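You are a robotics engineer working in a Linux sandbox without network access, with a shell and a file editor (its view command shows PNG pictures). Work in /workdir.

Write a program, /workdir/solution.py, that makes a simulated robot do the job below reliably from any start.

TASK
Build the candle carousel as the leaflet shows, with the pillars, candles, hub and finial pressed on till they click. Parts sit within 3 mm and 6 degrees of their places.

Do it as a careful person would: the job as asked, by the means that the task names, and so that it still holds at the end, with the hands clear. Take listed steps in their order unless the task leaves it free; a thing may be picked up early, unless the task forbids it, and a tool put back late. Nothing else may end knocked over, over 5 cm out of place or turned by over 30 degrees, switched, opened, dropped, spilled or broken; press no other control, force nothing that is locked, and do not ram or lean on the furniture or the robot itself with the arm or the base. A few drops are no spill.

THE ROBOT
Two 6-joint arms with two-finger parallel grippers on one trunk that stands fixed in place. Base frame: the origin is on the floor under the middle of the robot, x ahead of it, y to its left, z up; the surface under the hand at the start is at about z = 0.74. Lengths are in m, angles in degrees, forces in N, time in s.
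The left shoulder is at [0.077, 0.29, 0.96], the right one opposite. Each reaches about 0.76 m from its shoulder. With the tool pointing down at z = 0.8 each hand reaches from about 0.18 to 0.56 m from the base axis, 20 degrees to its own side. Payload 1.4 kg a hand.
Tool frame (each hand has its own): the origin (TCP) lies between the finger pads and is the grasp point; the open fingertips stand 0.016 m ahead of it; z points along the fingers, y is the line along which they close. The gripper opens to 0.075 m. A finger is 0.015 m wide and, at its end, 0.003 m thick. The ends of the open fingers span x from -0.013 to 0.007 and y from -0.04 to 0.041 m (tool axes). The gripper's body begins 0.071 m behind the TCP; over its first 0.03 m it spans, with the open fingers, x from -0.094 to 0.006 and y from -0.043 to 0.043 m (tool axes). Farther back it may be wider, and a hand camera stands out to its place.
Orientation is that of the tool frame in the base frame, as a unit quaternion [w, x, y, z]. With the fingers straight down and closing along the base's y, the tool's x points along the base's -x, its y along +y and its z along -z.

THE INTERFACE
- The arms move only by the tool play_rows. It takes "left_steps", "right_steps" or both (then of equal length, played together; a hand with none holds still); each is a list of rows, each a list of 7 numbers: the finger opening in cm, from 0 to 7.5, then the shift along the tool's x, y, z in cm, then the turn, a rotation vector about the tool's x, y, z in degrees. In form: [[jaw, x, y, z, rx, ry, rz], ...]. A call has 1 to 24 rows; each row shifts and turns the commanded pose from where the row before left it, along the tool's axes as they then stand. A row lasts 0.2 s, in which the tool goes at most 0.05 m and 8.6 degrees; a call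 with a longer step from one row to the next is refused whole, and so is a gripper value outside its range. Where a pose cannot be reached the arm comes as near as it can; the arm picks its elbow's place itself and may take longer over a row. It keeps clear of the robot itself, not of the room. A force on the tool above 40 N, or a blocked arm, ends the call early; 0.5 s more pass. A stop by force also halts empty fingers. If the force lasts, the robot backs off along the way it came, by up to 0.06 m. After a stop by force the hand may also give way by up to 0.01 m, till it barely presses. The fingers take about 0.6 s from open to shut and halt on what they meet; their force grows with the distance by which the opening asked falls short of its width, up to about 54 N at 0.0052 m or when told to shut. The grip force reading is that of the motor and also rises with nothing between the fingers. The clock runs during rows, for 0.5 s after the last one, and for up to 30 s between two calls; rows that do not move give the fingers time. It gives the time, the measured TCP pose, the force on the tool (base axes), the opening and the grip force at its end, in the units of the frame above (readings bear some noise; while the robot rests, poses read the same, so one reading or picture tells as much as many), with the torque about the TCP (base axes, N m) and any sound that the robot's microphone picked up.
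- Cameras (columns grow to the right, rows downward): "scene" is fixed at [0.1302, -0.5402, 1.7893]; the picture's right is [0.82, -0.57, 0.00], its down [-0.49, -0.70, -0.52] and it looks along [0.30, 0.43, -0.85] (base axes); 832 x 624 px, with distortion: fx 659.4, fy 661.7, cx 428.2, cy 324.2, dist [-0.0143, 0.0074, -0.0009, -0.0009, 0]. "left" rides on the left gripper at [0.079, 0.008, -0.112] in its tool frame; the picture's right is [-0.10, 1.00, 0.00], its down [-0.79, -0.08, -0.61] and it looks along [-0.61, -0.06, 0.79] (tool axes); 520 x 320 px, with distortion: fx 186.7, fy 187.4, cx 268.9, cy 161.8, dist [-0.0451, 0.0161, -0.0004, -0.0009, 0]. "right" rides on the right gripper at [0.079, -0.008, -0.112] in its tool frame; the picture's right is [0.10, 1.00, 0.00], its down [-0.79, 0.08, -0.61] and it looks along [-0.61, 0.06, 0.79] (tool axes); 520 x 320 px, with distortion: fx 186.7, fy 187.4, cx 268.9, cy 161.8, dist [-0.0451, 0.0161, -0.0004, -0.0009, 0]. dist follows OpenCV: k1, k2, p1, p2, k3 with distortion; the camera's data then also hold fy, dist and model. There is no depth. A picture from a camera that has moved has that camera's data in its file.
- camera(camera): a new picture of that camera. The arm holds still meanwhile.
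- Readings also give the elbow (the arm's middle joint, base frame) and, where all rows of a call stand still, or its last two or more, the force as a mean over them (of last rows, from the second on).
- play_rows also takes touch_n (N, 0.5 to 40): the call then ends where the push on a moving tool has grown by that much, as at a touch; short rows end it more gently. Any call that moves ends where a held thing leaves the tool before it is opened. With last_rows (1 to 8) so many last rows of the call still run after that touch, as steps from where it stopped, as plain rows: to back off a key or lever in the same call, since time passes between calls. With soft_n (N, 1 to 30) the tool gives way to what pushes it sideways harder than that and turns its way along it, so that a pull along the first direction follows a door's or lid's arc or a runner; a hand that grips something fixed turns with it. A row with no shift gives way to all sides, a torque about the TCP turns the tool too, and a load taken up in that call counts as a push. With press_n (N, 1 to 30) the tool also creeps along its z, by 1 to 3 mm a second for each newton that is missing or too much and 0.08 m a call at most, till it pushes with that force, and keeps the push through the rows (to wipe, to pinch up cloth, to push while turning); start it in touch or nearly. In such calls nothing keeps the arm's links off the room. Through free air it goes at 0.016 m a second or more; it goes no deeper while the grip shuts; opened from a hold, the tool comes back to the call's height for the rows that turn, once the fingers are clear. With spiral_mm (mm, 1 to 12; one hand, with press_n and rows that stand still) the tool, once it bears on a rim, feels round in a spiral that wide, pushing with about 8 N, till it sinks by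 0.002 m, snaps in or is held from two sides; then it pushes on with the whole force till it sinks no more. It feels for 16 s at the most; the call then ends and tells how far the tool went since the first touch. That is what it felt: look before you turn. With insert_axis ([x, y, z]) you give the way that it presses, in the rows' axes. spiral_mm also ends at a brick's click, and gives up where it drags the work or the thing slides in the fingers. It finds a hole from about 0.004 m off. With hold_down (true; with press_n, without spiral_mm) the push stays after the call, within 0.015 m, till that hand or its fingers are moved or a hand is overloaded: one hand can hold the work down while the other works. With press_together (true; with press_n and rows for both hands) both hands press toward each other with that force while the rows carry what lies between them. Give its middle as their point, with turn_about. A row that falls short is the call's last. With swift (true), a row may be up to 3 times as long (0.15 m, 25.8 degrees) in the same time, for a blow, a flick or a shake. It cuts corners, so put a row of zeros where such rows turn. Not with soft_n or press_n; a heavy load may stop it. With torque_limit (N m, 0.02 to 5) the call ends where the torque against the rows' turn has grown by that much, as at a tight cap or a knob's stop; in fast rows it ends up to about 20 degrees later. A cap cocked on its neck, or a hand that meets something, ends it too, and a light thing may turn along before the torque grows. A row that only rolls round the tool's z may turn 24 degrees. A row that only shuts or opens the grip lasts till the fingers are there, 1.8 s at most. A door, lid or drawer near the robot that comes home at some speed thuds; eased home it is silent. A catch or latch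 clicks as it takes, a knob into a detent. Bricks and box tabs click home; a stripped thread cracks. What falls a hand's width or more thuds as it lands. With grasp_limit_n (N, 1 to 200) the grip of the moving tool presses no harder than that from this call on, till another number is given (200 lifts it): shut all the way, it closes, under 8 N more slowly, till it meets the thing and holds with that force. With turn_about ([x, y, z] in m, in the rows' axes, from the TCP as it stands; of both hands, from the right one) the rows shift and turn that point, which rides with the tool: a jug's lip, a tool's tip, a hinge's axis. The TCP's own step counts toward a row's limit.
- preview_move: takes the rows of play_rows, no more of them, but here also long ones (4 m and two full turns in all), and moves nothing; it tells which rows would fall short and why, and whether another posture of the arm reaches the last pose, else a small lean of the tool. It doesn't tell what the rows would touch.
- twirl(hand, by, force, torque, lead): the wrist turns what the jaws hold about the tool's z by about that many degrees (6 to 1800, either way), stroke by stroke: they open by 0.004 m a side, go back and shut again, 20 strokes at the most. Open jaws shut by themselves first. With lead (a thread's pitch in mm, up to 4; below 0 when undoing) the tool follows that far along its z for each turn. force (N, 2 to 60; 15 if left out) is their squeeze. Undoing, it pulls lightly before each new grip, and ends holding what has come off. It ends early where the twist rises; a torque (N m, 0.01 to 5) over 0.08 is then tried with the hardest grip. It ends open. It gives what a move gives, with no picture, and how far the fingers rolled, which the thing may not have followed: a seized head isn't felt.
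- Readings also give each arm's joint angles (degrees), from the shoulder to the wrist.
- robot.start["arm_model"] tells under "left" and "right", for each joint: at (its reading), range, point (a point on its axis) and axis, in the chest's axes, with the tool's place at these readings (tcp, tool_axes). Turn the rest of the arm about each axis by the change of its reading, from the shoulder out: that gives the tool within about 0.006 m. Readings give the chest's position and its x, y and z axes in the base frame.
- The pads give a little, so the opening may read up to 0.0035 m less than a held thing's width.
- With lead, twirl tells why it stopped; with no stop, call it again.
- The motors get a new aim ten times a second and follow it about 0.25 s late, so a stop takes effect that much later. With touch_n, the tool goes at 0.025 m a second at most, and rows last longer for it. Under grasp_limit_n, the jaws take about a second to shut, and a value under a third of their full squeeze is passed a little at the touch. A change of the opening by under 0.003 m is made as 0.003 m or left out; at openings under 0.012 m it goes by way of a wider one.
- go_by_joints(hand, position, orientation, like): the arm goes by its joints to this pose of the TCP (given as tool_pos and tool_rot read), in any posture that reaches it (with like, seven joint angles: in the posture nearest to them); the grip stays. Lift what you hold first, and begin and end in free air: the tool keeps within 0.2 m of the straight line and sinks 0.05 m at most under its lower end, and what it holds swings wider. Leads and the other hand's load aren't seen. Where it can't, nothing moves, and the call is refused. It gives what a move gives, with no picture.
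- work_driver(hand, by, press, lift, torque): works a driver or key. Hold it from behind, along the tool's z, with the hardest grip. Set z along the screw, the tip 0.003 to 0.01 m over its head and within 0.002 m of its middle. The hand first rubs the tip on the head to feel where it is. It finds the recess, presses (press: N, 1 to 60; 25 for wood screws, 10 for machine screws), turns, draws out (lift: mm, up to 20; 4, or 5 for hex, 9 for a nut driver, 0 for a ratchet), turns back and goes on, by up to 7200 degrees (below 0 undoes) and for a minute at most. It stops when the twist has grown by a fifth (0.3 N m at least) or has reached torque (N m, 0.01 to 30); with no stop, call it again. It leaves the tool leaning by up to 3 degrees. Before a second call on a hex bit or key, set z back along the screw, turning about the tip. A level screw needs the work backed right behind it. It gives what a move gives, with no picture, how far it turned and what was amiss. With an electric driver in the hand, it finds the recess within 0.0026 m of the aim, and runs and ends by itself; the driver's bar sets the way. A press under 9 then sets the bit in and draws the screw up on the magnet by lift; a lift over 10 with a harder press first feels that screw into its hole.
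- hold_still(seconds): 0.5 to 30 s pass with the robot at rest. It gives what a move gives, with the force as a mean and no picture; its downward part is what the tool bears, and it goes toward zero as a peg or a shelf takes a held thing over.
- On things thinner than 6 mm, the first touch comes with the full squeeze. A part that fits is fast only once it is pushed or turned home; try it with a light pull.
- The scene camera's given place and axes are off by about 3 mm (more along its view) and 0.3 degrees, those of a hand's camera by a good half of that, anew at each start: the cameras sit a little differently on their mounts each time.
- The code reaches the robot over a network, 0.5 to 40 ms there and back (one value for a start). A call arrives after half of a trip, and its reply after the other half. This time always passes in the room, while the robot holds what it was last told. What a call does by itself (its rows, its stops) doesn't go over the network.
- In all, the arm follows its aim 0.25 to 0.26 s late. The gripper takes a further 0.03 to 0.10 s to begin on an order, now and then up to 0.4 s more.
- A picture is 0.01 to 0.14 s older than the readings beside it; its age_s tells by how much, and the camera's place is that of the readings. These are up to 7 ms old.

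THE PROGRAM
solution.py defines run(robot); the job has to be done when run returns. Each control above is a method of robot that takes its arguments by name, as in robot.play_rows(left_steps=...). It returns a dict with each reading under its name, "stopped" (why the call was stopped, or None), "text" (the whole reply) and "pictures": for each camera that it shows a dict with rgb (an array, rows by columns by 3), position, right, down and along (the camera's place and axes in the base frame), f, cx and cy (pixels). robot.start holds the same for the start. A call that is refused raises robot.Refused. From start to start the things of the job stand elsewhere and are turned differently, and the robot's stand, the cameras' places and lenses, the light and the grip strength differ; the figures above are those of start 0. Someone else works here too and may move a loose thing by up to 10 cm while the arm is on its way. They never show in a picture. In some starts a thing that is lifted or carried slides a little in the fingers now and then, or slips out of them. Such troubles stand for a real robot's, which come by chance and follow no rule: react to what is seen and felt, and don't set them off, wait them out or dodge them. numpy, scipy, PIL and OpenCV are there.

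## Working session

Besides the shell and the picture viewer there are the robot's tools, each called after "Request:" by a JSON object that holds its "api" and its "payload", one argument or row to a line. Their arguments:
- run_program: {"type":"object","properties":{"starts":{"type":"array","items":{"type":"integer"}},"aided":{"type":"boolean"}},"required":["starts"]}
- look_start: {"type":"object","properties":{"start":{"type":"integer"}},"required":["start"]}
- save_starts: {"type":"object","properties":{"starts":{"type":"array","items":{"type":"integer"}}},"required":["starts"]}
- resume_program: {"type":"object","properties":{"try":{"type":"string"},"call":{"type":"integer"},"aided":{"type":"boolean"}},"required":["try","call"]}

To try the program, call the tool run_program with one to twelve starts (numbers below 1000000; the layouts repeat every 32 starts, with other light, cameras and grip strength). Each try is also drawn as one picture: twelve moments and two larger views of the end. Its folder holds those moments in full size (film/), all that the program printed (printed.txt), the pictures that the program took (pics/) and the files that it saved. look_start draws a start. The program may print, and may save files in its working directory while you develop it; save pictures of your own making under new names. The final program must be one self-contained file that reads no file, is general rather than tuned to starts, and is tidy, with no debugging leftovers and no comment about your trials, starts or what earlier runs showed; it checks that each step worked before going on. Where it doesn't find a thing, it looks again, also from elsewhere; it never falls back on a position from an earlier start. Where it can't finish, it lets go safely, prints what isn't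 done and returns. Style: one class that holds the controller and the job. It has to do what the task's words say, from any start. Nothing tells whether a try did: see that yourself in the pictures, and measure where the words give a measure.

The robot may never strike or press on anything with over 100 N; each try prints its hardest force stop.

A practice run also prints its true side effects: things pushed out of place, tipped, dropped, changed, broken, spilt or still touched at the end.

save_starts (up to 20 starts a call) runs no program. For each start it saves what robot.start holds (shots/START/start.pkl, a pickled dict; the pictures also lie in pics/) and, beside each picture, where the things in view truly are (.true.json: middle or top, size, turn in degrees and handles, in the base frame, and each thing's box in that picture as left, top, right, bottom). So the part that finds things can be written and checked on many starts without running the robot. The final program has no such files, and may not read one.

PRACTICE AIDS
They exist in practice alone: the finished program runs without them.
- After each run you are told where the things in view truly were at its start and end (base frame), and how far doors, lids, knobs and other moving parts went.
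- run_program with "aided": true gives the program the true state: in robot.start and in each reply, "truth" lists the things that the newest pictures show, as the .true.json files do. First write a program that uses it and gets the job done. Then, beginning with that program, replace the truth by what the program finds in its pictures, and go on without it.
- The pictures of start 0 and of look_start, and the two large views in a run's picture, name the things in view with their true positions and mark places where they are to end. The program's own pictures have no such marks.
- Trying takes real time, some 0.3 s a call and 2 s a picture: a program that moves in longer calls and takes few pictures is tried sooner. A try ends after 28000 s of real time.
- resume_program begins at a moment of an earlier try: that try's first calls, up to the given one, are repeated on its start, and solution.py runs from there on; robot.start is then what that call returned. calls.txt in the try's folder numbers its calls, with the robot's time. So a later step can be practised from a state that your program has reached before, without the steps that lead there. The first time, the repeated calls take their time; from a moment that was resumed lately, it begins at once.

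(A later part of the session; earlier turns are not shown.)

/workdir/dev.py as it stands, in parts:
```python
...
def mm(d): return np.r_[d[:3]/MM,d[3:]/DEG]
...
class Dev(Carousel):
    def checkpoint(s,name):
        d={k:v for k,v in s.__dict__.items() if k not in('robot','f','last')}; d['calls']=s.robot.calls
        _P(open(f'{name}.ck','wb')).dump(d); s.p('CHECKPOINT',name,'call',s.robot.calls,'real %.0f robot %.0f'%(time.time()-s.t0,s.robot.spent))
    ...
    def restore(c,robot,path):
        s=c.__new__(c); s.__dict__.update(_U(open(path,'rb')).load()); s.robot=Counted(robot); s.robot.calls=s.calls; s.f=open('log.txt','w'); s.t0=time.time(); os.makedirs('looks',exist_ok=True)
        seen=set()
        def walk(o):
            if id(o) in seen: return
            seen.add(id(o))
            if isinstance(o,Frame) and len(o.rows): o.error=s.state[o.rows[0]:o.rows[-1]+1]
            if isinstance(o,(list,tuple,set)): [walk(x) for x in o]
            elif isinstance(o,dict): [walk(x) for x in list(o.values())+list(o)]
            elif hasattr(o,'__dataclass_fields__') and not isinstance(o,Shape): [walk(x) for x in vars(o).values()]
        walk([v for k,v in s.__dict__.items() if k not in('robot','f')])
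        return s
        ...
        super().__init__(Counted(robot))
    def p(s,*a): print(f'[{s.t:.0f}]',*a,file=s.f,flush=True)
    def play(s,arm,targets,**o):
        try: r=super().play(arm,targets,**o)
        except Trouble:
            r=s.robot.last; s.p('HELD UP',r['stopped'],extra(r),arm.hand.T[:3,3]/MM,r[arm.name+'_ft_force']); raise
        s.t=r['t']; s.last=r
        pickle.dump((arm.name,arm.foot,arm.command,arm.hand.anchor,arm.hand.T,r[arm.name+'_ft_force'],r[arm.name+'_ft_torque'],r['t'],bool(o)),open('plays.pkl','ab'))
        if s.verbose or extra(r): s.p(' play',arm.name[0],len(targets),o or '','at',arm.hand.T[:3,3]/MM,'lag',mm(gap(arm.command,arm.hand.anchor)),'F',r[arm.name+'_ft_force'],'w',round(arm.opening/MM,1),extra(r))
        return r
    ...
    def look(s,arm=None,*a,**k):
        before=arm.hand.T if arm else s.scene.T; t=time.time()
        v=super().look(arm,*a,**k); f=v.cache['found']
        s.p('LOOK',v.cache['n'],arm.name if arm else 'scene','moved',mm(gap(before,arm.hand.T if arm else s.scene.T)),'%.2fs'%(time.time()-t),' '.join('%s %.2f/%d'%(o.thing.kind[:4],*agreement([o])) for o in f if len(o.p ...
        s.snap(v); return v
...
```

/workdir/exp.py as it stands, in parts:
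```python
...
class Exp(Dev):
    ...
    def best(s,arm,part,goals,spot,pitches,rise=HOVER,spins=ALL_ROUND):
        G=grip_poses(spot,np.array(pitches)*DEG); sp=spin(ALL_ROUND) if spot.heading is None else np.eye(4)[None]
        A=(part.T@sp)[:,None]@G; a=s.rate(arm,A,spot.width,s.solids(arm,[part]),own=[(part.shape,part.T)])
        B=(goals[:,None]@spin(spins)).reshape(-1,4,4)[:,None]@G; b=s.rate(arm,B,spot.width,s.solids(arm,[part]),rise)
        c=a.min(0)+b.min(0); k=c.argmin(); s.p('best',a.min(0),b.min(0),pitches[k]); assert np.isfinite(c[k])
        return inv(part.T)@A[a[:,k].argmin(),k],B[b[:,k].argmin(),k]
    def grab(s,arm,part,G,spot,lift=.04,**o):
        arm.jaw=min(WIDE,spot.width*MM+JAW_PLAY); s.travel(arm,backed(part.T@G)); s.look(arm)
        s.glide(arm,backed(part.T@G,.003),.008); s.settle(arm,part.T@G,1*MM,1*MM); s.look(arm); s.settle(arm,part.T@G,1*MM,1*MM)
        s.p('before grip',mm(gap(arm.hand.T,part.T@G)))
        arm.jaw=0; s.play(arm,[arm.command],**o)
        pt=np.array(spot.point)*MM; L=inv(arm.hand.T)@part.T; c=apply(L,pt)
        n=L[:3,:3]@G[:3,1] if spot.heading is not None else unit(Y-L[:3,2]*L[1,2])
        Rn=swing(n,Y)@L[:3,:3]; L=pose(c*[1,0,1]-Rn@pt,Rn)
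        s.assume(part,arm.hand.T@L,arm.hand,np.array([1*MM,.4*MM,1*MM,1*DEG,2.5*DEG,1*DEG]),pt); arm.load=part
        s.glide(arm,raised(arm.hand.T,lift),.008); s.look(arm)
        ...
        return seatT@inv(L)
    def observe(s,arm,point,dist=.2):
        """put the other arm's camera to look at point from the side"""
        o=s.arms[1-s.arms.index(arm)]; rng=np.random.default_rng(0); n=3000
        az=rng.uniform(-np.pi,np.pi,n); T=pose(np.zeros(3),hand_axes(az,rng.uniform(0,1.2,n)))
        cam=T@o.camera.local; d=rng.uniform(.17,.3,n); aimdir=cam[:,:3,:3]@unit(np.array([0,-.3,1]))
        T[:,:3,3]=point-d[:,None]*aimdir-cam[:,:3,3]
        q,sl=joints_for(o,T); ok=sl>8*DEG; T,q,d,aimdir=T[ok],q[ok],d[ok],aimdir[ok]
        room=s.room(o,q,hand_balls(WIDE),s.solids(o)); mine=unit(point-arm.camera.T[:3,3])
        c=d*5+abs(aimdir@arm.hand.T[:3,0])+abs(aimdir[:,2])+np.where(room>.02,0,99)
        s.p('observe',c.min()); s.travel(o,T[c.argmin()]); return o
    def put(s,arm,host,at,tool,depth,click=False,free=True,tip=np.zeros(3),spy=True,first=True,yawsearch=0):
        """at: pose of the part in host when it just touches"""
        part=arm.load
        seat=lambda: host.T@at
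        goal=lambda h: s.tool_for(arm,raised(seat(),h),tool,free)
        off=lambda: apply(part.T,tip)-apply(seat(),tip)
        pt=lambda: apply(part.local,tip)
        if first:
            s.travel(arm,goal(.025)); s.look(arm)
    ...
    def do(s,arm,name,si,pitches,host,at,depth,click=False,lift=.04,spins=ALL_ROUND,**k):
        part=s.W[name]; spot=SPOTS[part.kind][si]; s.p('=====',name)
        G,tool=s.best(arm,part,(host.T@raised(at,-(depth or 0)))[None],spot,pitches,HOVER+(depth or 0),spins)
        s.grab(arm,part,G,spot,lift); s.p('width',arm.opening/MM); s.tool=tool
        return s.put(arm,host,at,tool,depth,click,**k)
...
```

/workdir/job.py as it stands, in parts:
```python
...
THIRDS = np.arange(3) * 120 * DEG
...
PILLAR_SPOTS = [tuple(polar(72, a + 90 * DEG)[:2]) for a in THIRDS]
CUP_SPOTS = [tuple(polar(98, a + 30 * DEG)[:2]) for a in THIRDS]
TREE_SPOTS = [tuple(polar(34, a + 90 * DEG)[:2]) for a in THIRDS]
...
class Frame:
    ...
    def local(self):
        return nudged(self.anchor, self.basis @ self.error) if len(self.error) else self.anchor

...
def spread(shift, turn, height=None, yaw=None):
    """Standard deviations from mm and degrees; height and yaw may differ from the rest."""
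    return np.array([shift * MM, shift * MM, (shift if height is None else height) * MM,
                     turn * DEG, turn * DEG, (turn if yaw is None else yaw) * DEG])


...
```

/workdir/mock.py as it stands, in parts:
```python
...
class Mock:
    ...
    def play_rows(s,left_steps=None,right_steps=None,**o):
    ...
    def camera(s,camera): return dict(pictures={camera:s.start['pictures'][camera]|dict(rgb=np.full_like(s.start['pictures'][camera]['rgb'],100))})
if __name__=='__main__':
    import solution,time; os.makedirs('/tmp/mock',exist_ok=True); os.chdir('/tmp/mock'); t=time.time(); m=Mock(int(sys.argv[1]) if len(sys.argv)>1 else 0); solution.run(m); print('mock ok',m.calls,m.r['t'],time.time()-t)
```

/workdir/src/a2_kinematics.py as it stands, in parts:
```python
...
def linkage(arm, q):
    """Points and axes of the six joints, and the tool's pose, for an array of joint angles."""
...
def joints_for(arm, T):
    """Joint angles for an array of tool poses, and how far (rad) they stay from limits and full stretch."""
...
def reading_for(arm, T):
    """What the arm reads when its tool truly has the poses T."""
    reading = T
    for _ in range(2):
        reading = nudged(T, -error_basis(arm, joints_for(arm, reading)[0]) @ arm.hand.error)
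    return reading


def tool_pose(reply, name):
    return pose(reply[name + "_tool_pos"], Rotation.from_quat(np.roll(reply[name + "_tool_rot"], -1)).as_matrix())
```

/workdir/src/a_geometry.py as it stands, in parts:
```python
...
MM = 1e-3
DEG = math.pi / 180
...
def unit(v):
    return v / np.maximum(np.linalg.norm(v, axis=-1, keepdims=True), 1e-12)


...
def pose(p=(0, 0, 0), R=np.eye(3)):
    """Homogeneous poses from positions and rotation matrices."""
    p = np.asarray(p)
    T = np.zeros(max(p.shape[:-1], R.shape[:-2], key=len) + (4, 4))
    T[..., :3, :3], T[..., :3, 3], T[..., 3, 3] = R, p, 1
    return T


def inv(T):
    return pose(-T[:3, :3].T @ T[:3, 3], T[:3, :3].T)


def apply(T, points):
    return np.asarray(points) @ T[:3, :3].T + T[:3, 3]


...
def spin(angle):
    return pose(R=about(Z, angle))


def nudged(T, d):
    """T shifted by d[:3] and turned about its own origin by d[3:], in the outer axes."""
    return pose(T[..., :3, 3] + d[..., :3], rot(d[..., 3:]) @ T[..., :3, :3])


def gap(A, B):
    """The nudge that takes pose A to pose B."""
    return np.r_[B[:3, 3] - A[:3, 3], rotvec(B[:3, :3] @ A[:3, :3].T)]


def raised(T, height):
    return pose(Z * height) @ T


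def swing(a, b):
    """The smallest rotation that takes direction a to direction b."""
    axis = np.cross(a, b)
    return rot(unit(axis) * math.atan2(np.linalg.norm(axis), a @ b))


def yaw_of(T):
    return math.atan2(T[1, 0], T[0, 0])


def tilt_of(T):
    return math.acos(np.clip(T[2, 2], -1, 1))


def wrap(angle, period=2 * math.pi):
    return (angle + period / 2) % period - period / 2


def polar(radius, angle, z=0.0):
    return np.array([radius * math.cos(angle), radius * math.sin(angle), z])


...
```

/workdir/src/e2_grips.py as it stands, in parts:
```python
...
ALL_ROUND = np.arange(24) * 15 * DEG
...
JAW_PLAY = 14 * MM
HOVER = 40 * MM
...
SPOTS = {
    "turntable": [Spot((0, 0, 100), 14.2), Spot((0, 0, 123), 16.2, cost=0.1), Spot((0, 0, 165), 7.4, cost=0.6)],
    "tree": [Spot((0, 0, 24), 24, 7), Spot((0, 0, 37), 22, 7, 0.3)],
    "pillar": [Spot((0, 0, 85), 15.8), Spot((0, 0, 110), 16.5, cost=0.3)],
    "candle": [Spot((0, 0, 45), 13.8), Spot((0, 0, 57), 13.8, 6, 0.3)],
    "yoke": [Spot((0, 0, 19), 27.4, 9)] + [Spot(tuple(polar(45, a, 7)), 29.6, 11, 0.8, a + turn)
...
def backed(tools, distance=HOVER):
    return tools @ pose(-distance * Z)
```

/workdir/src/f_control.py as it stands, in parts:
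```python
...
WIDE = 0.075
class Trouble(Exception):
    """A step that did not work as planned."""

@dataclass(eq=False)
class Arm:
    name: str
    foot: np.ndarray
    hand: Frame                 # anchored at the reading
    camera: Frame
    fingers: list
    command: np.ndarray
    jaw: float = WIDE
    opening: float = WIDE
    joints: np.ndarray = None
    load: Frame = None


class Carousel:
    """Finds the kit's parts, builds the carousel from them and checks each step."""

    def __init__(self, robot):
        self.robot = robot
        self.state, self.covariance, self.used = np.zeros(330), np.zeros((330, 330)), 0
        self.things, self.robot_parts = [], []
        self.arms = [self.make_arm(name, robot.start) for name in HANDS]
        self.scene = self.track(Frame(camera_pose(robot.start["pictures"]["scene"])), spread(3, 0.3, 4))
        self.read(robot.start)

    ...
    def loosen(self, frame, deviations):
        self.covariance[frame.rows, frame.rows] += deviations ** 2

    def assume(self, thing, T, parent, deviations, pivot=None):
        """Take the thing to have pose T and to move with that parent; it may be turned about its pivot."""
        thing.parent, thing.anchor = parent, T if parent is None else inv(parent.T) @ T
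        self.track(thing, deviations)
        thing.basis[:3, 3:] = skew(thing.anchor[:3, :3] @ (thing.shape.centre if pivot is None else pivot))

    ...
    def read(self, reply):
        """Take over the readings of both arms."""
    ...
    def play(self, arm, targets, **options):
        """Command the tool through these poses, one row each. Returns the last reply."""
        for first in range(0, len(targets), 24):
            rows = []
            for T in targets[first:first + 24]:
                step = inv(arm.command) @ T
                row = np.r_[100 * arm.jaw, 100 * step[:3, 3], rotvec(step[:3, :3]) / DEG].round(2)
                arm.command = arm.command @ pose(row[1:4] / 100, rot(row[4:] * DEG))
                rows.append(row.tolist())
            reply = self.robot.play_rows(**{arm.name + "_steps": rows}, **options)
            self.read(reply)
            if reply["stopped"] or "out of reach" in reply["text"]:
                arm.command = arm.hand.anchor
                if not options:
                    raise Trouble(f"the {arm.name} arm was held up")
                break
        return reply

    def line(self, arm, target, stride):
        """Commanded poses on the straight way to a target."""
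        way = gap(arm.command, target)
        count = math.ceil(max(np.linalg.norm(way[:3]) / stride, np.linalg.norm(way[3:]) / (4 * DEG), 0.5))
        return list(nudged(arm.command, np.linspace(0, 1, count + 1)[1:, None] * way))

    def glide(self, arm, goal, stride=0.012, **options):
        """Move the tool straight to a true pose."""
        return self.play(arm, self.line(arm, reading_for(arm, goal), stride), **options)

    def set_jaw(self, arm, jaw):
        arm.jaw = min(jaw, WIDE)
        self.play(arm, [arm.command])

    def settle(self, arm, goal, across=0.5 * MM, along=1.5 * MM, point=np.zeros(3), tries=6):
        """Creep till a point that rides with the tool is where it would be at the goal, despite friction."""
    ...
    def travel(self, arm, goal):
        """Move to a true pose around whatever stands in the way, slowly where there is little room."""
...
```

```bash
cd /workdir
python3 - <<'E'
s=open('src/a2_kinematics.py').read()
s=s.replace('''def tool_pose(reply, name):''','''STIFFNESS = np.array([80, 80, 80, 40, 10, 10])              # of the joints, N m per rad


def straining(arm, tool, point, force):
    """The command under which the soft arm, its tool truly at this pose, bears straight down at a point."""
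    q = joints_for(arm, reading_for(arm, tool))[0]
    points, axes, _ = linkage(arm, q)
    torques = -force * np.cross(axes, point - points)[:, 2]
    return linkage(arm, q + torques * (1 / STIFFNESS + np.r_[0, arm.hand.error[6:10], 0]))[2]


def tool_pose(reply, name):''')
open('src/a2_kinematics.py','w').write(s)

s=open('src/f_control.py').read()
s=s.replace('''    def line(self, arm, target, stride):
        """Commanded poses on the straight way to a target."""
        way = gap(arm.command, target)
        count = math.ceil(max(np.linalg.norm(way[:3]) / stride, np.linalg.norm(way[3:]) / (4 * DEG), 0.5))
        return list(nudged(arm.command, np.linspace(0, 1, count + 1)[1:, None] * way))

''','')
s=s.replace('self.line(arm, ','line(arm.command, ')
s=s.replace('''            self.read(reply)
            if reply["stopped"]''','''            self.read(reply)
            self.clicks += any(f"heard: {sound}" in reply["text"] for sound in ("snap", "click"))
            if reply["stopped"]''')
s=s.replace("        self.things, self.robot_parts = [], []\n","        self.things, self.robot_parts, self.clicks = [], [], 0\n")
open('src/f_control.py','w').write(s)

s=open('src/a_geometry.py').read()
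s=s.replace('''def raised(T, height):''','''def line(start, end, stride):
    """Poses in even steps along the straight way from one pose to another."""
    way = gap(start, end)
    count = math.ceil(max(np.linalg.norm(way[:3]) / stride, np.linalg.norm(way[3:]) / (stride * 6), 0.5))
    return list(nudged(start, np.linspace(0, 1, count + 1)[1:, None] * way))


def raised(T, height):''')
open('src/a_geometry.py','w').write(s)

s=open('src/e2_grips.py').read()
s+='''

@dataclass(eq=False)
class Place:
    """A pose for a part on a host (or on the table), reached `depth` below the part's first touch."""
    host: Frame
    at: np.ndarray
    depth: float = 0
    clicks: bool = False

    @property
    def T(self):
        return self.at if self.host is None else self.host.T @ self.at


SYMMETRY = {"vane": ALL_ROUND[:1], "yoke": THIRDS}
TIPS = {"vane": -12 * MM * Z}
SEARCH = [polar(1.1 * MM * math.sqrt(k), 2.4 * k) for k in (0, 0, *range(2, 18))]
'''
open('src/e2_grips.py','w').write(s)
E
cat > src/i_job.py <<'E'
    # ------------------------------------------------------------ handling

    def grip(self, arm, part, hold, spot):
        """Take hold of a part with the tool at `hold` in the part's frame."""
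        arm.jaw = min(WIDE, spot.width * MM + JAW_PLAY)
        self.travel(arm, backed(part.T @ hold))
        self.look(arm)
        self.glide(arm, part.T @ hold, 0.008)
        self.look(arm)
        self.settle(arm, part.T @ hold, 1 * MM, 1.2 * MM)
        self.set_jaw(arm, 0)
        point, held = np.array(spot.point) * MM, inv(arm.hand.T) @ part.T
        across = unit(Y - held[:3, 2] * held[1, 2]) if spot.heading is None else held[:3, :3] @ hold[:3, 1]
        R = swing(across, Y) @ held[:3, :3]
        centred = pose(apply(held, point) * (1, 0, 1) - R @ point, R)
        self.assume(part, arm.hand.T @ centred, arm.hand, IN_HAND, point)
        arm.load = part

    def lift(self, arm, height):
        self.glide(arm, raised(arm.hand.T, height), 0.008)
        self.look(arm)

    def carrying(self, arm, T, near):
        """The tool's pose, close to `near`, that gives the load pose T or one that is as good."""
        held = arm.load.local
        turn = yaw_of(inv(T) @ near @ held)
        if arm.load.kind in SYMMETRY:
            turn -= wrap(turn, 2 * math.pi / len(SYMMETRY[arm.load.kind]))
        return T @ spin(turn) @ inv(held)

    def bear(self, arm, tool, force, bias=np.zeros(3)):
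        """The command that presses the load down with this force while the tool is at that pose."""
        return pose(bias) @ straining(arm, tool, apply(tool, arm.load.local[:3, 3]), force)

    def enter(self, arm, mouth, near):
        """Bring the load to the pose at which it first touches, and dab about there till it sinks in."""
        part, tip = arm.load, TIPS.get(arm.load.kind, np.zeros(3))
        for count, aim in enumerate(SEARCH):
            if count % 3 == 0:
                self.glide(arm, self.carrying(arm, raised(mouth.T, 4 * MM), near), 0.006)
                self.look(arm)
                self.settle(arm, self.carrying(arm, raised(mouth.T, 4 * MM), near), 1 * MM, 4 * MM,
                            apply(part.local, tip), 3)
                bias = gap(arm.hand.anchor, arm.command)[:3] * (1, 1, 0)
            tool = pose(aim) @ self.carrying(arm, mouth.T, near)
            light, firm = (self.bear(arm, tool, force, bias) for force in (2.5, 6))
            self.play(arm, line(arm.command, light, 0.006) + [light] + line(light, firm, 0.008))
            miss = apply(part.T, tip) - apply(mouth.T, tip)
            self.note("dab", count, aim[:2] / MM, miss / MM, "bias", bias[:2] / MM)
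            if miss[2] < -4.5 * MM:
                return bias + (miss - aim) * (0, 0, 0)
            bias += 0.4 * (aim - miss) * (1, 1, 0)
            self.pull(arm, raised(tool, 3 * MM))
            self.jostle(mouth.host)
        raise Trouble(f"the {part.kind} would not go in")

    def pull(self, arm, tool):
        """Raise the load to this pose of the tool against friction."""
        for force in (1.2, 2.5, 4):
            self.play(arm, line(arm.command, self.bear(arm, tool, -force), 0.015))
            if arm.hand.T[2, 3] > tool[2, 3] - 1.5 * MM:
                break

    def jostle(self, thing):
        """Allow for what a touch does to the thing and to those that bear it."""
        while thing is not None:
            self.loosen(thing, JOSTLE.get(thing.kind, spread(0.2, 0.1)))
            thing = thing.parent

    def push_home(self, arm, place, near, clicks):
        """Press the load down onto its seat, harder and harder if it has to click."""
        for force in (13, 18, 24, 30) if place.clicks else (5,):
            if self.clicks > clicks:
                break
            tool = self.carrying(arm, place.T, near)
            hard, eased = (self.bear(arm, tool, f) for f in (force, 1))
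            self.play(arm, line(arm.command, hard, 0.015) + [hard] * 2 + line(hard, eased, 0.03))
            self.note("push", force, (arm.load.T[:3, 3] - place.T[:3, 3]) / MM, self.clicks > clicks)
        self.play(arm, line(arm.command, self.bear(arm, self.carrying(arm, place.T, near), 0.5), 0.02))
        self.jostle(place.host)

    def release(self, arm, host):
        part, arm.load = arm.load, None
        self.assume(part, part.T, host, spread(1, 1.5, 1.5, 2), TIPS.get(part.kind, np.zeros(3)))
        self.set_jaw(arm, arm.opening + JAW_PLAY)
        self.glide(arm, backed(arm.hand.T))
        self.look(arm)

    def put(self, arm, place, near, mouths=()):
        clicks = self.clicks
        mouths = [*mouths, Place(place.host, raised(place.at, place.depth))]
        self.travel(arm, self.carrying(arm, raised(mouths[0].T, 25 * MM), near))
        self.loosen(arm.load, IN_HAND)
        self.look(arm)
        for mouth in mouths:
            self.enter(arm, mouth, near)
        self.push_home(arm, place, near, clicks)
E
cat >> src/e2_grips.py <<'E'
IN_HAND = np.array([1 * MM, 0.4 * MM, 1 * MM, 1 * DEG, 2.5 * DEG, 1 * DEG])
JOSTLE = {"base": spread(0.7, 0, 0, 0.4), "turntable": spread(0.1, 0.7, 0.1, 3)}
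E
python3 build.py && python3 - <<'E'
s=open('/workdir/dev.py').read()
s=s.replace("    def p(s,*a):","    def note(s,*a): s.p('  ',*a)\n    def p(s,*a):")
s=s.replace("s.robot.calls=s.calls;","s.robot.calls=s.calls; s.__dict__.setdefault('clicks',0);")
open('/workdir/dev.py','w').write(s)
s=open('/workdir/exp.py').read()
a=s.index('    def grab(s'); b=s.index('    def observe('); c=s.index('    def put(s')
s=s[:a]+s[b:c]+'''    def do(s,arm,name,si,pitches,place,lift=.04,mouths=(),release=True):
        part=s.W[name]; spot=SPOTS[part.kind][si]; s.p('=====',name)
        G,tool=s.best(arm,part,place.T[None],spot,pitches,HOVER+place.depth+.05*len(mouths),SYMMETRY.get(part.kind,ALL_ROUND))
        s.grip(arm,part,G,spot); s.p('width',arm.opening/MM); s.lift(arm,lift); s.tool=tool; s.p('in hand',mm(gap(part.anchor,part.local)))
        s.put(arm,place,tool,mouths)
        if release: s.done(arm,place)
    def done(s,arm,place):
        part=arm.load; s.release(arm,place.host); s.p('FINAL',part.kind,(inv(place.T)@part.T)[:3,3]/MM,'tilt %.1f yaw %.1f'%(tilt_of(inv(place.T)@part.T)/DEG,yaw_of(inv(place.T)@part.T)/DEG))
def P(xy,z): return pose(np.r_[xy,z]*MM)
'''
open('/workdir/exp.py','w').write(s)
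E
cat > solution.py <<'E'
import sys; sys.path.insert(0,'/workdir')
from exp import *
def run(robot):
    s=Exp.restore(robot,'/workdir/runs/016_start0/turntable.ck') if not hasattr(robot,'cmd') else None
    R,L=s.R,s.L; W=s.W; base=W['base']; tt=W['turntable']; s.verbose=False; s.p(list(W))
    holes=sorted(TREE_SPOTS,key=lambda h:np.linalg.norm((tt.T@P(h,0))[:3,3]-R.foot))
    s.do(R,'tree0',0,[10,20,30,40,50,60],Place(tt,P(holes[0],23.5),.009)); s.checkpoint('tree0')
    for k in range(3):
        s.do(R,f'pillar{k}',0,[30,40,50],Place(base,P(PILLAR_SPOTS[k],7.5),.0085,True)); s.checkpoint(f'pillar{k}')
    s.do(R,'candle0',0,[10,20,30,40,50],Place(base,P(CUP_SPOTS[2],19),.012,True)); s.checkpoint('candle0')
E
```

```text
(no output)
```

Request:
{"api": "resume_program", "payload": {
  "try": "016_start0",
  "call": 54,
  "aided": true
}}

```text
start 0: the program crashed; ended at 87 s after 0 calls; force stops 0; side effects: none; picture: runs/022_start0/film.png
truly, at the start (base frame, m): carousel base middle [0.504, 0.101, 0.756], turned -93.0 degrees; turntable middle [0.311, -0.35, 0.83], turned -70.0 degrees; fir tree middle [0.485, -0.121, 0.771], turned -172.0 degrees; fir tree middle [0.272, 0.006, 0.771], turned 43.0 degrees; fir tree middle [0.299, -0.045, 0.771], turned -175.0 degrees; three-armed yoke middle [0.622, -0.37, 0.752], turned -167.0 degrees; vane middle [0.405, 0.566, 0.747], turned 64.0 degrees; vane middle [0.381, 0.321, 0.752], turned 61.0 degrees; vane middle [0.593, 0.293, 0.747], turned 10.0 degrees; vane middle [0.642, 0.541, 0.747], turned -177.0 degrees; vane middle [0.54, 0.39, 0.767], turned 0.0 degrees; vane middle [0.705, 0.375, 0.747], turned -95.0 degrees; pillar middle [0.428, -0.088, 0.825], turned -92.0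 degrees; candle middle [0.373, -0.086, 0.783], turned -92.0 degrees; pillar middle [0.426, -0.14, 0.825], turned -92.0 degrees; candle middle [0.371, -0.138, 0.783], turned -92.0 degrees
truly, at the end (base frame, m): carousel base middle [0.504, 0.102, 0.756], turned -93.0 degrees; turntable middle [0.505, 0.104, 0.845], turned 56.0 degrees; fir tree middle [0.485, -0.121, 0.771], turned -172.0 degrees; fir tree middle [0.272, 0.006, 0.771], turned 43.0 degrees; fir tree middle [0.299, -0.045, 0.771], turned -175.0 degrees; three-armed yoke middle [0.622, -0.37, 0.752], turned -167.0 degrees; vane middle [0.405, 0.566, 0.747], turned 64.0 degrees; vane middle [0.381, 0.321, 0.752], turned 61.0 degrees; vane middle [0.593, 0.293, 0.747], turned 10.0 degrees; vane middle [0.642, 0.541, 0.747], turned -177.0 degrees; vane middle [0.54, 0.39, 0.767], turned 0.0 degrees; vane middle [0.705, 0.375, 0.747], turned -95.0 degrees; pillar middle [0.428, -0.088, 0.825], turned -92.0 degrees; candle middle [0.373, -0.086, 0.783], turned -92.0 degrees; pillar middle [0.426, -0.14, 0.825], turned -92.0 degrees; candle middle [0.371, -0.138, 0.783], turned -92.0 degrees
Traceback (most recent call last):
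  File "solution.py", line 5, in run
    R,L=s.R,s.L; W=s.W; base=W['base']; tt=W['turntable']; s.verbose=False; s.p(list(W))
        ^^^
AttributeError: 'NoneType' object has no attribute 'R'
```

```bash
cd /workdir && cat runs/022_start0/log.txt | cut -c1-170
```

```text
cat: runs/022_start0/log.txt: No such file or directory
```

```bash
cd /workdir && sed -i "s/ if not hasattr(robot,'cmd') else None//" solution.py && python3 - <<'E'
import sys; sys.path.insert(0,'/workdir')
s=open('/workdir/mock.py').read()
s=s.replace("if __name__=='__main__':","""def resumed(ck):
    import dev; d=dev._U(open(ck,'rb')).load(); m=Mock(0)
    for a in d['arms']:
        m.cmd[a.name]=a.command; m.play_rows(**{a.name+'_steps':[[a.jaw*100,0,0,0,0,0,0]]})
    return m
if __name__=='__main__':""").replace("m=Mock(int(sys.argv[1]) if len(sys.argv)>1 else 0)","a=(sys.argv+['0'])[1]; m=Mock(int(a)) if a.isdigit() else resumed('/workdir/'+a)")
open('/workdir/mock.py','w').write(s)
E
python3 mock.py runs/016_start0/turntable.ck 2>&1 | tail -5; cut -c1-150 /tmp/mock/log.txt | grep -v LOOK | head -30
```

```text
mock ok 71 150.10000000000005 14.805747509002686
[87] ['base', 'rack', 'pillar0', 'candle0', 'pillar1', 'candle1', 'pillar2', 'candle2', 'tree0', 'tree1', 'tree2', 'yoke', 'tray', 'vane4', 'hub', 'fi
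[87] ===== tree0
[87] best [1.1 inf 1.7 1.6 1.2 inf] [inf inf inf 0.6 0.5 0.4] 50
[8] width 12.0
[10] in hand [0. 0. 0. 0. 0. 0.]
[18]    dab 0 [0. 0.] [-18.5 -17.5 -38. ] bias [-0.  0.]
[20]    push 5 [-3.  -2.9 -6.5] False
[22] FINAL tree [ 1.9 -0.5 -3.3] tilt 0.5 yaw 60.0
[22] CHECKPOINT tree0 call 71 real 3 robot 0
[22] ===== pillar0
[22] best [0.3 0.3 0.3] [inf inf 1.1] 50
[27] width 12.0
[29] in hand [0. 0. 0. 0. 0. 0.]
[36]    dab 0 [0. 0.] [-27.  -12.4 -47.2] bias [ 0. -0.]
[38]    push 13 [-4.4 -2.  -8. ] False
[42]    push 18 [-4.4 -1.9 -8.1] False
[47]    push 24 [-4.4 -2.  -8.1] False
[53]    push 30 [-4.4 -1.9 -8.1] False
[56] FINAL pillar [ 1.1 -2.2 -4.1] tilt 0.5 yaw 135.1
[56] CHECKPOINT pillar0 call 92 real 6 robot 0
[56] ===== pillar1
[56] best [0.3 0.3 0.3] [inf 0.7 0.1] 50
[62] width 12.0
[64] in hand [0. 0. 0. 0. 0. 0.]
[71]    dab 0 [0. 0.] [-18.8 -23.6 -44.9] bias [-0.  0.]
[74]    push 13 [-3.  -3.8 -7.7] False
[78]    push 18 [-3.  -3.7 -7.7] False
[82]    push 24 [-3.  -3.8 -7.7] False
[89]    push 30 [-3.  -3.8 -7.7] False
[91] FINAL pillar [ 2.  -1.5 -3.8] tilt 0.5 yaw 120.0
```

Request:
{"api": "resume_program", "payload": {
  "try": "016_start0",
  "call": 54,
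  "aided": true
}}

```text
start 0: the program ran to its end; ended at 220 s after 112 calls; force stops 0; side effects: none; picture: runs/023_start0/film.png
truly, at the start (base frame, m): carousel base middle [0.504, 0.101, 0.756], turned -93.0 degrees; turntable middle [0.311, -0.35, 0.83], turned -70.0 degrees; fir tree middle [0.485, -0.121, 0.771], turned -172.0 degrees; fir tree middle [0.272, 0.006, 0.771], turned 43.0 degrees; fir tree middle [0.299, -0.045, 0.771], turned -175.0 degrees; three-armed yoke middle [0.622, -0.37, 0.752], turned -167.0 degrees; vane middle [0.405, 0.566, 0.747], turned 64.0 degrees; vane middle [0.381, 0.321, 0.752], turned 61.0 degrees; vane middle [0.593, 0.293, 0.747], turned 10.0 degrees; vane middle [0.642, 0.541, 0.747], turned -177.0 degrees; vane middle [0.54, 0.39, 0.767], turned 0.0 degrees; vane middle [0.705, 0.375, 0.747], turned -95.0 degrees; pillar middle [0.428, -0.088, 0.825], turned -92.0 degrees; candle middle [0.373, -0.086, 0.783], turned -92.0 degrees; pillar middle [0.426, -0.14, 0.825], turned -92.0 degrees; candle middle [0.371, -0.138, 0.783], turned -92.0 degrees
truly, at the end (base frame, m): carousel base middle [0.504, 0.101, 0.756], turned -92.0 degrees; turntable middle [0.501, 0.099, 0.845], turned 56.0 degrees; fir tree middle [0.472, 0.085, 0.8], turned 124.0 degrees; fir tree middle [0.272, 0.006, 0.771], turned 43.0 degrees; fir tree middle [0.299, -0.045, 0.771], turned -175.0 degrees; three-armed yoke middle [0.622, -0.37, 0.752], turned -167.0 degrees; vane middle [0.405, 0.566, 0.747], turned 64.0 degrees; vane middle [0.381, 0.321, 0.752], turned 61.0 degrees; vane middle [0.593, 0.293, 0.747], turned 10.0 degrees; vane middle [0.642, 0.541, 0.747], turned -177.0 degrees; vane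 middle [0.54, 0.39, 0.767], turned 0.0 degrees; vane middle [0.705, 0.375, 0.747], turned -95.0 degrees; pillar middle [0.577, 0.098, 0.823], turned -44.0 degrees; candle middle [0.407, 0.105, 0.797], turned -78.0 degrees; pillar middle [0.47, 0.166, 0.823], turned -62.0 degrees; candle middle [0.369, -0.139, 0.783], turned -92.0 degrees
```

```bash
cd /workdir && cat runs/023_start0/log.txt | cut -c1-170
```

```text
[87] ['base', 'rack', 'pillar0', 'candle0', 'pillar1', 'candle1', 'pillar2', 'candle2', 'tree0', 'tree1', 'tree2', 'yoke', 'tray', 'vane4', 'hub', 'finial', 'turntable', 
[87] ===== tree0
[87] best [1.1 inf 1.7 1.6 1.2 inf] [inf inf inf 0.6 0.5 0.4] 50
[91] LOOK 20 right moved [-0.6  1.5 -0.1  0.2 -0.7 -0.1] 1.41s pill 0.48/156 cand 0.36/77 tray 0.53/42 vane 0.43/37 hub 0.42/40
[93] LOOK 21 right moved [ 0.5 -1.5  0.4  0.2 -0.1 -0.1] 0.98s pill 0.46/149 cand 0.27/92 hub 0.40/29 turn 0.39/24 vane 0.51/22
[98] width 24.5
[99] LOOK 22 right moved [ 0.1  0.9 -0.8 -0.2 -0.   0.1] 1.19s pill 0.53/107 cand 0.55/39 pill 0.42/201 cand 0.34/92 tree 0.79/45 vane 0.49/44 hub 0.55/40 vane 0.50/24
[99] in hand [-0.6 -0.1  0.4  0.1 -1.1 -0.1]
[105] LOOK 23 right moved [ 0.7 -0.2  0.4  0.   0.  -0.1] 1.82s tree 0.70/48
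[107] LOOK 24 right moved [ 0.4 -0.4 -0.5 -0.   0.1 -0. ] 1.30s tree 0.64/49 vane 0.41/25
[111]    dab 0 [0. 0.] [ -0.7  -2.1 -10.2] bias [-1.2  0.6]
[112]    push 5 [ 0.3 -0.6  0.1] False
[115] LOOK 25 right moved [ 0.3 -0.3 -0.7 -0.   0.  -0. ] 1.11s vane 0.39/22 fing 0.42/19
[115] FINAL tree [-0.4  0.   0.7] tilt 0.6 yaw 59.7
[115] CHECKPOINT tree0 call 76 real 26 robot 22
[115] ===== pillar0
[115] best [0.3 0.3 0.3] [inf inf 0.8] 50
[118] LOOK 26 right moved [-1.2  1.   0.3  0.1  0.   0.2] 1.97s pill 0.54/101 fing 0.30/20 fing 0.24/29
[121] LOOK 27 right moved [-0.5  0.2 -0.1 -0.1 -0.1  0. ] 1.20s pill 0.41/98 fing 0.10/20
[126] width 15.699999999999998
[128] LOOK 28 right moved [ 0.5 -0.8  0.  -0.   0.  -0.1] 1.19s pill 0.76/126
[128] in hand [-0.8  0.5  0.7 -0.2 -0.8  0.3]
[131] LOOK 29 right moved [-1.8 -0.2 -0.3  0.  -0.2  0.1] 1.18s pill 0.65/153
[133] LOOK 30 right moved [-0.3  0.8  0.4 -0.  -0.   0.1] 1.48s pill 0.65/149 tree 0.49/63 vane 0.54/44
[138]    dab 0 [0. 0.] [-1.3  0.  -9.7] bias [ 0.9 -1. ]
[141]  play r 11  at [576.4  99.  831.2] lag [ 4.6  3.4  6.9  1.9 -1.1  0.7] F [-6.2, -4.8, -0.3] w 15.7 heard: snap
[141]    push 13 [ 1.7  3.7 -0.7] True
[144] LOOK 31 right moved [-0.6  1.1 -0.6  0.  -0.  -0. ] 1.15s 
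[144] FINAL pillar [-2.   1.9 -1.3] tilt 1.7 yaw 135.7
[144] CHECKPOINT pillar0 call 101 real 55 robot 48
[144] ===== pillar1
[144] best [0.3 0.3 0.3] [inf 0.7 0.1] 50
[148] LOOK 32 right moved [-0.4  0.5  0.4  0.   0.1  0. ] 1.20s fing 0.44/18 fing 0.38/35
[150] LOOK 33 right moved [-0.2  0.1 -0.4 -0.  -0.   0. ] 1.66s pill 0.45/109 vane 0.51/17 fing 0.45/31
[152] width 15.699999999999998
[154] LOOK 34 right moved [ 0.6 -0.2 -0.1 -0.   0.1  0.1] 1.31s pill 0.76/131
[154] in hand [-0.9  0.1  0.6 -0.1 -0.9  0.1]
[158] LOOK 35 right moved [-0.1  0.6  0.3  0.  -0.1  0.2] 1.13s pill 0.54/67 pill 0.66/151
[160] LOOK 36 right moved [-0.5  0.8  0.5  0.1 -0.1 -0. ] 1.03s pill 0.45/54 pill 0.65/150 tree 0.54/47
[163]  play r 9  at [470.8 164.8 830.9] lag [12.9 16.9 34.7  4.7 -3.3  0.4] F [-2.4, -1.8, 5.4] w 15.7 heard: snap
[163]    dab 0 [0. 0.] [-1.1 -0.2 -9.3] bias [ 0.5 -0. ]
[167] LOOK 37 right moved [ 1.2 -1.  -1.1 -0.1  0.1 -0.1] 1.56s pill 0.55/190
[167] FINAL pillar [-1.  -1.2 -0.2] tilt 0.7 yaw 120.2
[167] CHECKPOINT pillar1 call 119 real 78 robot 68
[167] ===== pillar2
[167] best [0.3 0.3 0.3] [0.1 0.  0. ] 40
[171] LOOK 38 right moved [ 1.1 -1.3  0.8 -0.1  0.2 -0. ] 1.17s vane 0.51/24 fing 0.30/27
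[174] LOOK 39 right moved [-0.2 -0.3 -0.1  0.  -0.1 -0.1] 1.11s fing 0.49/36
[178] width 15.699999999999998
[180] LOOK 40 right moved [ 0.1  1.2 -0.2 -0.1  0.   0.1] 1.07s pill 0.78/116
[180] in hand [ 0.9 -0.2 -0.9  0.1  0.6 -0.1]
[183] LOOK 41 right moved [ 0.1  0.7  0.9  0.  -0.1  0.1] 1.00s pill 0.64/96
[185] LOOK 42 right moved [ 0.6 -0.8 -0.3  0.   0.  -0.1] 0.83s pill 0.64/116
[190]    dab 0 [0. 0.] [-2.2 -1.1 -8.5] bias [-1.1  1.7]
[192]  play r 9  at [464.4  38.4 832.8] lag [ 2.6  1.4  4.9  0.6 -1.   0.2] F [-3.5, -2.5, 0.9] w 15.7 heard: snap
[192]    push 13 [ 0.5 -0.4 -0.3] True
[195] LOOK 43 right moved [ 0.2  0.2 -0.5 -0.1 -0.   0.1] 0.93s fing 0.51/27
[195] FINAL pillar [ 1.3 -0.2 -0.7] tilt 0.2 yaw 105.2
[195] CHECKPOINT pillar2 call 143 real 98 robot 84
[195] ===== candle0
[195] best [0.3 0.3 0.3 0.3 0.3] [inf 0.5 0.1 0.  0. ] 40
[198] LOOK 44 right moved [-0.3  1.5  0.5  0.1 -0.1  0.2] 1.43s tree 0.51/68 bloc 0.29/17
[200] LOOK 45 right moved [ 0.1 -0.7 -0.2 -0.1  0.   0. ] 1.03s tree 0.44/79 tree 0.52/70 hub 0.50/160 vane 0.42/17
[204] width 12.6
[205] LOOK 46 right moved [-0.5  1.1 -0.2 -0.   0.1  0.1] 1.02s cand 0.85/48 tree 0.43/80
[205] in hand [ 0.   0.1  0.2 -0.2 -0.1  0.1]
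[208] LOOK 47 right moved [ 1.3 -0.8 -0.2 -0.1 -0.1 -0.2] 0.78s pill 0.51/34 cand 0.76/61
[210] LOOK 48 right moved [ 0.3  0.   0.4 -0.   0.1  0.1] 1.27s cand 0.69/59
[215]    dab 0 [0. 0.] [ -0.3  -1.  -11.6] bias [-0.3  1.2]
[217]  play r 9  at [404.7 104.2 805.7] lag [ 1.8  3.1  5.5  0.7 -0.8 -0.2] F [-4.2, -6.2, 0.6] w 12.6 heard: snap
[217]    push 13 [-0.2  0.4  0.2] True
[220] LOOK 49 right moved [ 0.2 -0.1 -0.5 -0.1  0.  -0.1] 1.09s 
[220] FINAL candle [-0.4  0.4  0.4] tilt 0.1 yaw 104.7
[220] CHECKPOINT candle0 call 166 real 120 robot 104
```

```bash
cd /workdir
cat > solution.py <<'E'
import sys; sys.path.insert(0,'/workdir')
from exp import *
def run(robot):
    s=Exp.restore(robot,'/workdir/runs/023_start0/candle0.ck')
    R,L=s.R,s.L; W=s.W; base=W['base']; tt=W['turntable']; s.verbose=False; s.p(list(W))
    seat=Place(base,P((0,0),148),.0095)
    rod=Place(tt,inv(tt.T)@pose(apply(tt.T,.197*Z),seat.T[:3,:3]))
    s.do(R,'yoke',0,[20,30,40,50],seat,mouths=[rod]); s.checkpoint('yoke')
    s.do(R,'hub',0,[10,20,30,40,50],Place(tt,P((0,0),180),.017,True)); s.checkpoint('hub')
E
python3 mock.py runs/023_start0/candle0.ck 2>&1 | tail -5; cut -c1-150 /tmp/mock/log.txt | grep best
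```

```text
mock ok 30 58.2 5.396144151687622
[220] best [inf 2.3 2.2 2.1] [inf inf inf 0.3] 50
[25] best [0.3 0.3 0.3 0.3 0.3] [inf inf inf inf 0.1] 50
```

Request:
{"api": "resume_program", "payload": {
  "try": "023_start0",
  "call": 112,
  "aided": true
}}

```text
start 0: the program crashed; ended at 180 s after 14 calls; force stops 0; side effects: none; picture: runs/024_start0/film.png
truly, at the start (base frame, m): carousel base middle [0.504, 0.101, 0.756], turned -93.0 degrees; turntable middle [0.311, -0.35, 0.83], turned -70.0 degrees; fir tree middle [0.485, -0.121, 0.771], turned -172.0 degrees; fir tree middle [0.272, 0.006, 0.771], turned 43.0 degrees; fir tree middle [0.299, -0.045, 0.771], turned -175.0 degrees; three-armed yoke middle [0.622, -0.37, 0.752], turned -167.0 degrees; vane middle [0.405, 0.566, 0.747], turned 64.0 degrees; vane middle [0.381, 0.321, 0.752], turned 61.0 degrees; vane middle [0.593, 0.293, 0.747], turned 10.0 degrees; vane middle [0.642, 0.541, 0.747], turned -177.0 degrees; vane middle [0.54, 0.39, 0.767], turned 0.0 degrees; vane middle [0.705, 0.375, 0.747], turned -95.0 degrees; pillar middle [0.428, -0.088, 0.825], turned -92.0 degrees; candle middle [0.373, -0.086, 0.783], turned -92.0 degrees; pillar middle [0.426, -0.14, 0.825], turned -92.0 degrees; candle middle [0.371, -0.138, 0.783], turned -92.0 degrees
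truly, at the end (base frame, m): carousel base middle [0.546, -0.124, 0.837], turned 117.0 degrees; turntable middle [0.555, -0.201, 0.792], turned -20.0 degrees; fir tree middle [0.518, -0.161, 0.752], turned -167.0 degrees; fir tree middle [0.272, 0.006, 0.771], turned 43.0 degrees; fir tree middle [0.299, -0.045, 0.771], turned -175.0 degrees; three-armed yoke middle [0.553, -0.378, 0.752], turned 168.0 degrees; vane middle [0.405, 0.566, 0.747], turned 64.0 degrees; vane middle [0.381, 0.321, 0.752], turned 61.0 degrees; vane middle [0.593, 0.293, 0.747], turned 10.0 degrees; vane middle [0.642, 0.541, 0.747], turned -177.0 degrees; vane middle [0.54, 0.39, 0.767], turned 0.0 degrees; vane middle [0.705, 0.375, 0.747], turned -95.0 degrees; pillar middle [0.615, -0.18, 0.749], turned -3.0 degrees; candle middle [0.372, -0.086, 0.783], turned -92.0 degrees; pillar middle [0.547, -0.22, 0.748], turned -15.0 degrees; candle middle [0.37, -0.138, 0.783], turned -92.0 degrees
Traceback (most recent call last):
  File "solution.py", line 8, in run
    s.do(R,'yoke',0,[20,30,40,50],seat,mouths=[rod]); s.checkpoint('yoke')
    ~~~~^^^^^^^^^^^^^^^^^^^^^^^^^^^^^^^^^^^^^^^^^^^^
  File "/workdir/exp.py", line 37, in do
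    s.put(arm,place,tool,mouths)
    ~~~~~^^^^^^^^^^^^^^^^^^^^^^^
  File "/workdir/job.py", line 1202, in put
    self.travel(arm, self.carrying(arm, raised(mouths[0].T, 25 * MM), near))
    ~~~~~~~~~~~^^^^^^^^^^^^^^^^^^^^^^^^^^^^^^^^^^^^^^^^^^^^^^^^^^^^^^^^^^^^^
  File "/workdir/job.py", line 1057, in travel
    self.play(arm, list(reading_for(arm, linkage(arm, q)[2])))
    ~~~~~~~~~^^^^^^^^^^^^^^^^^^^^^^^^^^^^^^^^^^^^^^^^^^^^^^^^^
  File "/workdir/dev.py", line 74, in play
    try: r=super().play(arm,targets,**o)
           ~~~~~~~~~~~~^^^^^^^^^^^^^^^^^
  File "/workdir/job.py", line 987, in play
    reply = self.robot.play_rows(**{arm.name + "_steps": rows}, **options)
  File "/workdir/dev.py", line 39, in g
    s.last=f(*a,**k); return s.last
           ~^^^^^^^^
Refused: row 1 steps farther than a row can; nothing moved
```

```bash
cd /workdir && head -2 runs/023_start0/calls.txt; tail -2 runs/023_start0/calls.txt; cat runs/024_start0/log.txt | cut -c1-170
```

```text
1 4.0 s play_rows
2 4.0 s camera
165 220.3 s play_rows
166 220.3 s camera
[220] ['base', 'rack', 'pillar0', 'candle0', 'pillar1', 'candle1', 'pillar2', 'candle2', 'tree0', 'tree1', 'tree2', 'yoke', 'tray', 'vane4', 'hub', 'finial', 'turntable',
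[220] ===== yoke
[220] best [inf 2.3 2.2 2.1] [inf inf inf 0.3] 50
[164]  play r 19  at [ 672.8 -250.5  769.2] lag [ 91.9  89.3 -19.2   6.8  -5.9   0.1] F [-3.2, 1.0, 2.9] w 41.6 heard: pop, thud
[164] LOOK 50 right moved [ 0.7  0.6  0.3  0.1 -0.   0.1] 0.61s yoke 0.37/305
[166] LOOK 51 right moved [ 0.4 -0.1  0.  -0.1  0.2  0. ] 0.57s 
[176] width 0.0
[180] LOOK 52 right moved [-0.  0. -0.  0.  0. -0.] 0.50s yoke 0.07/339
[180] in hand [ 0.4  0.5  0.  -0.8  0.7  1.6]
```

Request:
{"api": "resume_program", "payload": {
  "try": "023_start0",
  "call": 166,
  "aided": true
}}

```text
start 0: the program ran to its end; ended at 350 s after 97 calls; force stops 0; side effects: none; picture: runs/025_start0/film.png
truly, at the start (base frame, m): carousel base middle [0.504, 0.101, 0.756], turned -93.0 degrees; turntable middle [0.311, -0.35, 0.83], turned -70.0 degrees; fir tree middle [0.485, -0.121, 0.771], turned -172.0 degrees; fir tree middle [0.272, 0.006, 0.771], turned 43.0 degrees; fir tree middle [0.299, -0.045, 0.771], turned -175.0 degrees; three-armed yoke middle [0.622, -0.37, 0.752], turned -167.0 degrees; vane middle [0.405, 0.566, 0.747], turned 64.0 degrees; vane middle [0.381, 0.321, 0.752], turned 61.0 degrees; vane middle [0.593, 0.293, 0.747], turned 10.0 degrees; vane middle [0.642, 0.541, 0.747], turned -177.0 degrees; vane middle [0.54, 0.39, 0.767], turned 0.0 degrees; vane middle [0.705, 0.375, 0.747], turned -95.0 degrees; pillar middle [0.428, -0.088, 0.825], turned -92.0 degrees; candle middle [0.373, -0.086, 0.783], turned -92.0 degrees; pillar middle [0.426, -0.14, 0.825], turned -92.0 degrees; candle middle [0.371, -0.138, 0.783], turned -92.0 degrees
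truly, at the end (base frame, m): carousel base middle [0.505, 0.101, 0.756], turned -92.0 degrees; turntable middle [0.504, 0.101, 0.844], turned 54.0 degrees; fir tree middle [0.473, 0.087, 0.801], turned 123.0 degrees; fir tree middle [0.272, 0.006, 0.771], turned 43.0 degrees; fir tree middle [0.299, -0.045, 0.771], turned -175.0 degrees; three-armed yoke middle [0.523, 0.1, 0.902], turned -92.0 degrees; vane middle [0.405, 0.566, 0.747], turned 64.0 degrees; vane middle [0.381, 0.321, 0.752], turned 61.0 degrees; vane middle [0.593, 0.293, 0.747], turned 10.0 degrees; vane middle [0.642, 0.541, 0.747], turned -177.0 degrees; vane middle [0.54, 0.39, 0.767], turned 0.0 degrees; vane middle [0.705, 0.375, 0.747], turned -95.0 degrees; pillar middle [0.577, 0.098, 0.824], turned -43.0 degrees; candle middle [0.407, 0.105, 0.797], turned -78.0 degrees; pillar middle [0.47, 0.166, 0.824], turned -62.0 degrees; candle middle [0.369, -0.139, 0.783], turned -92.0 degrees
```

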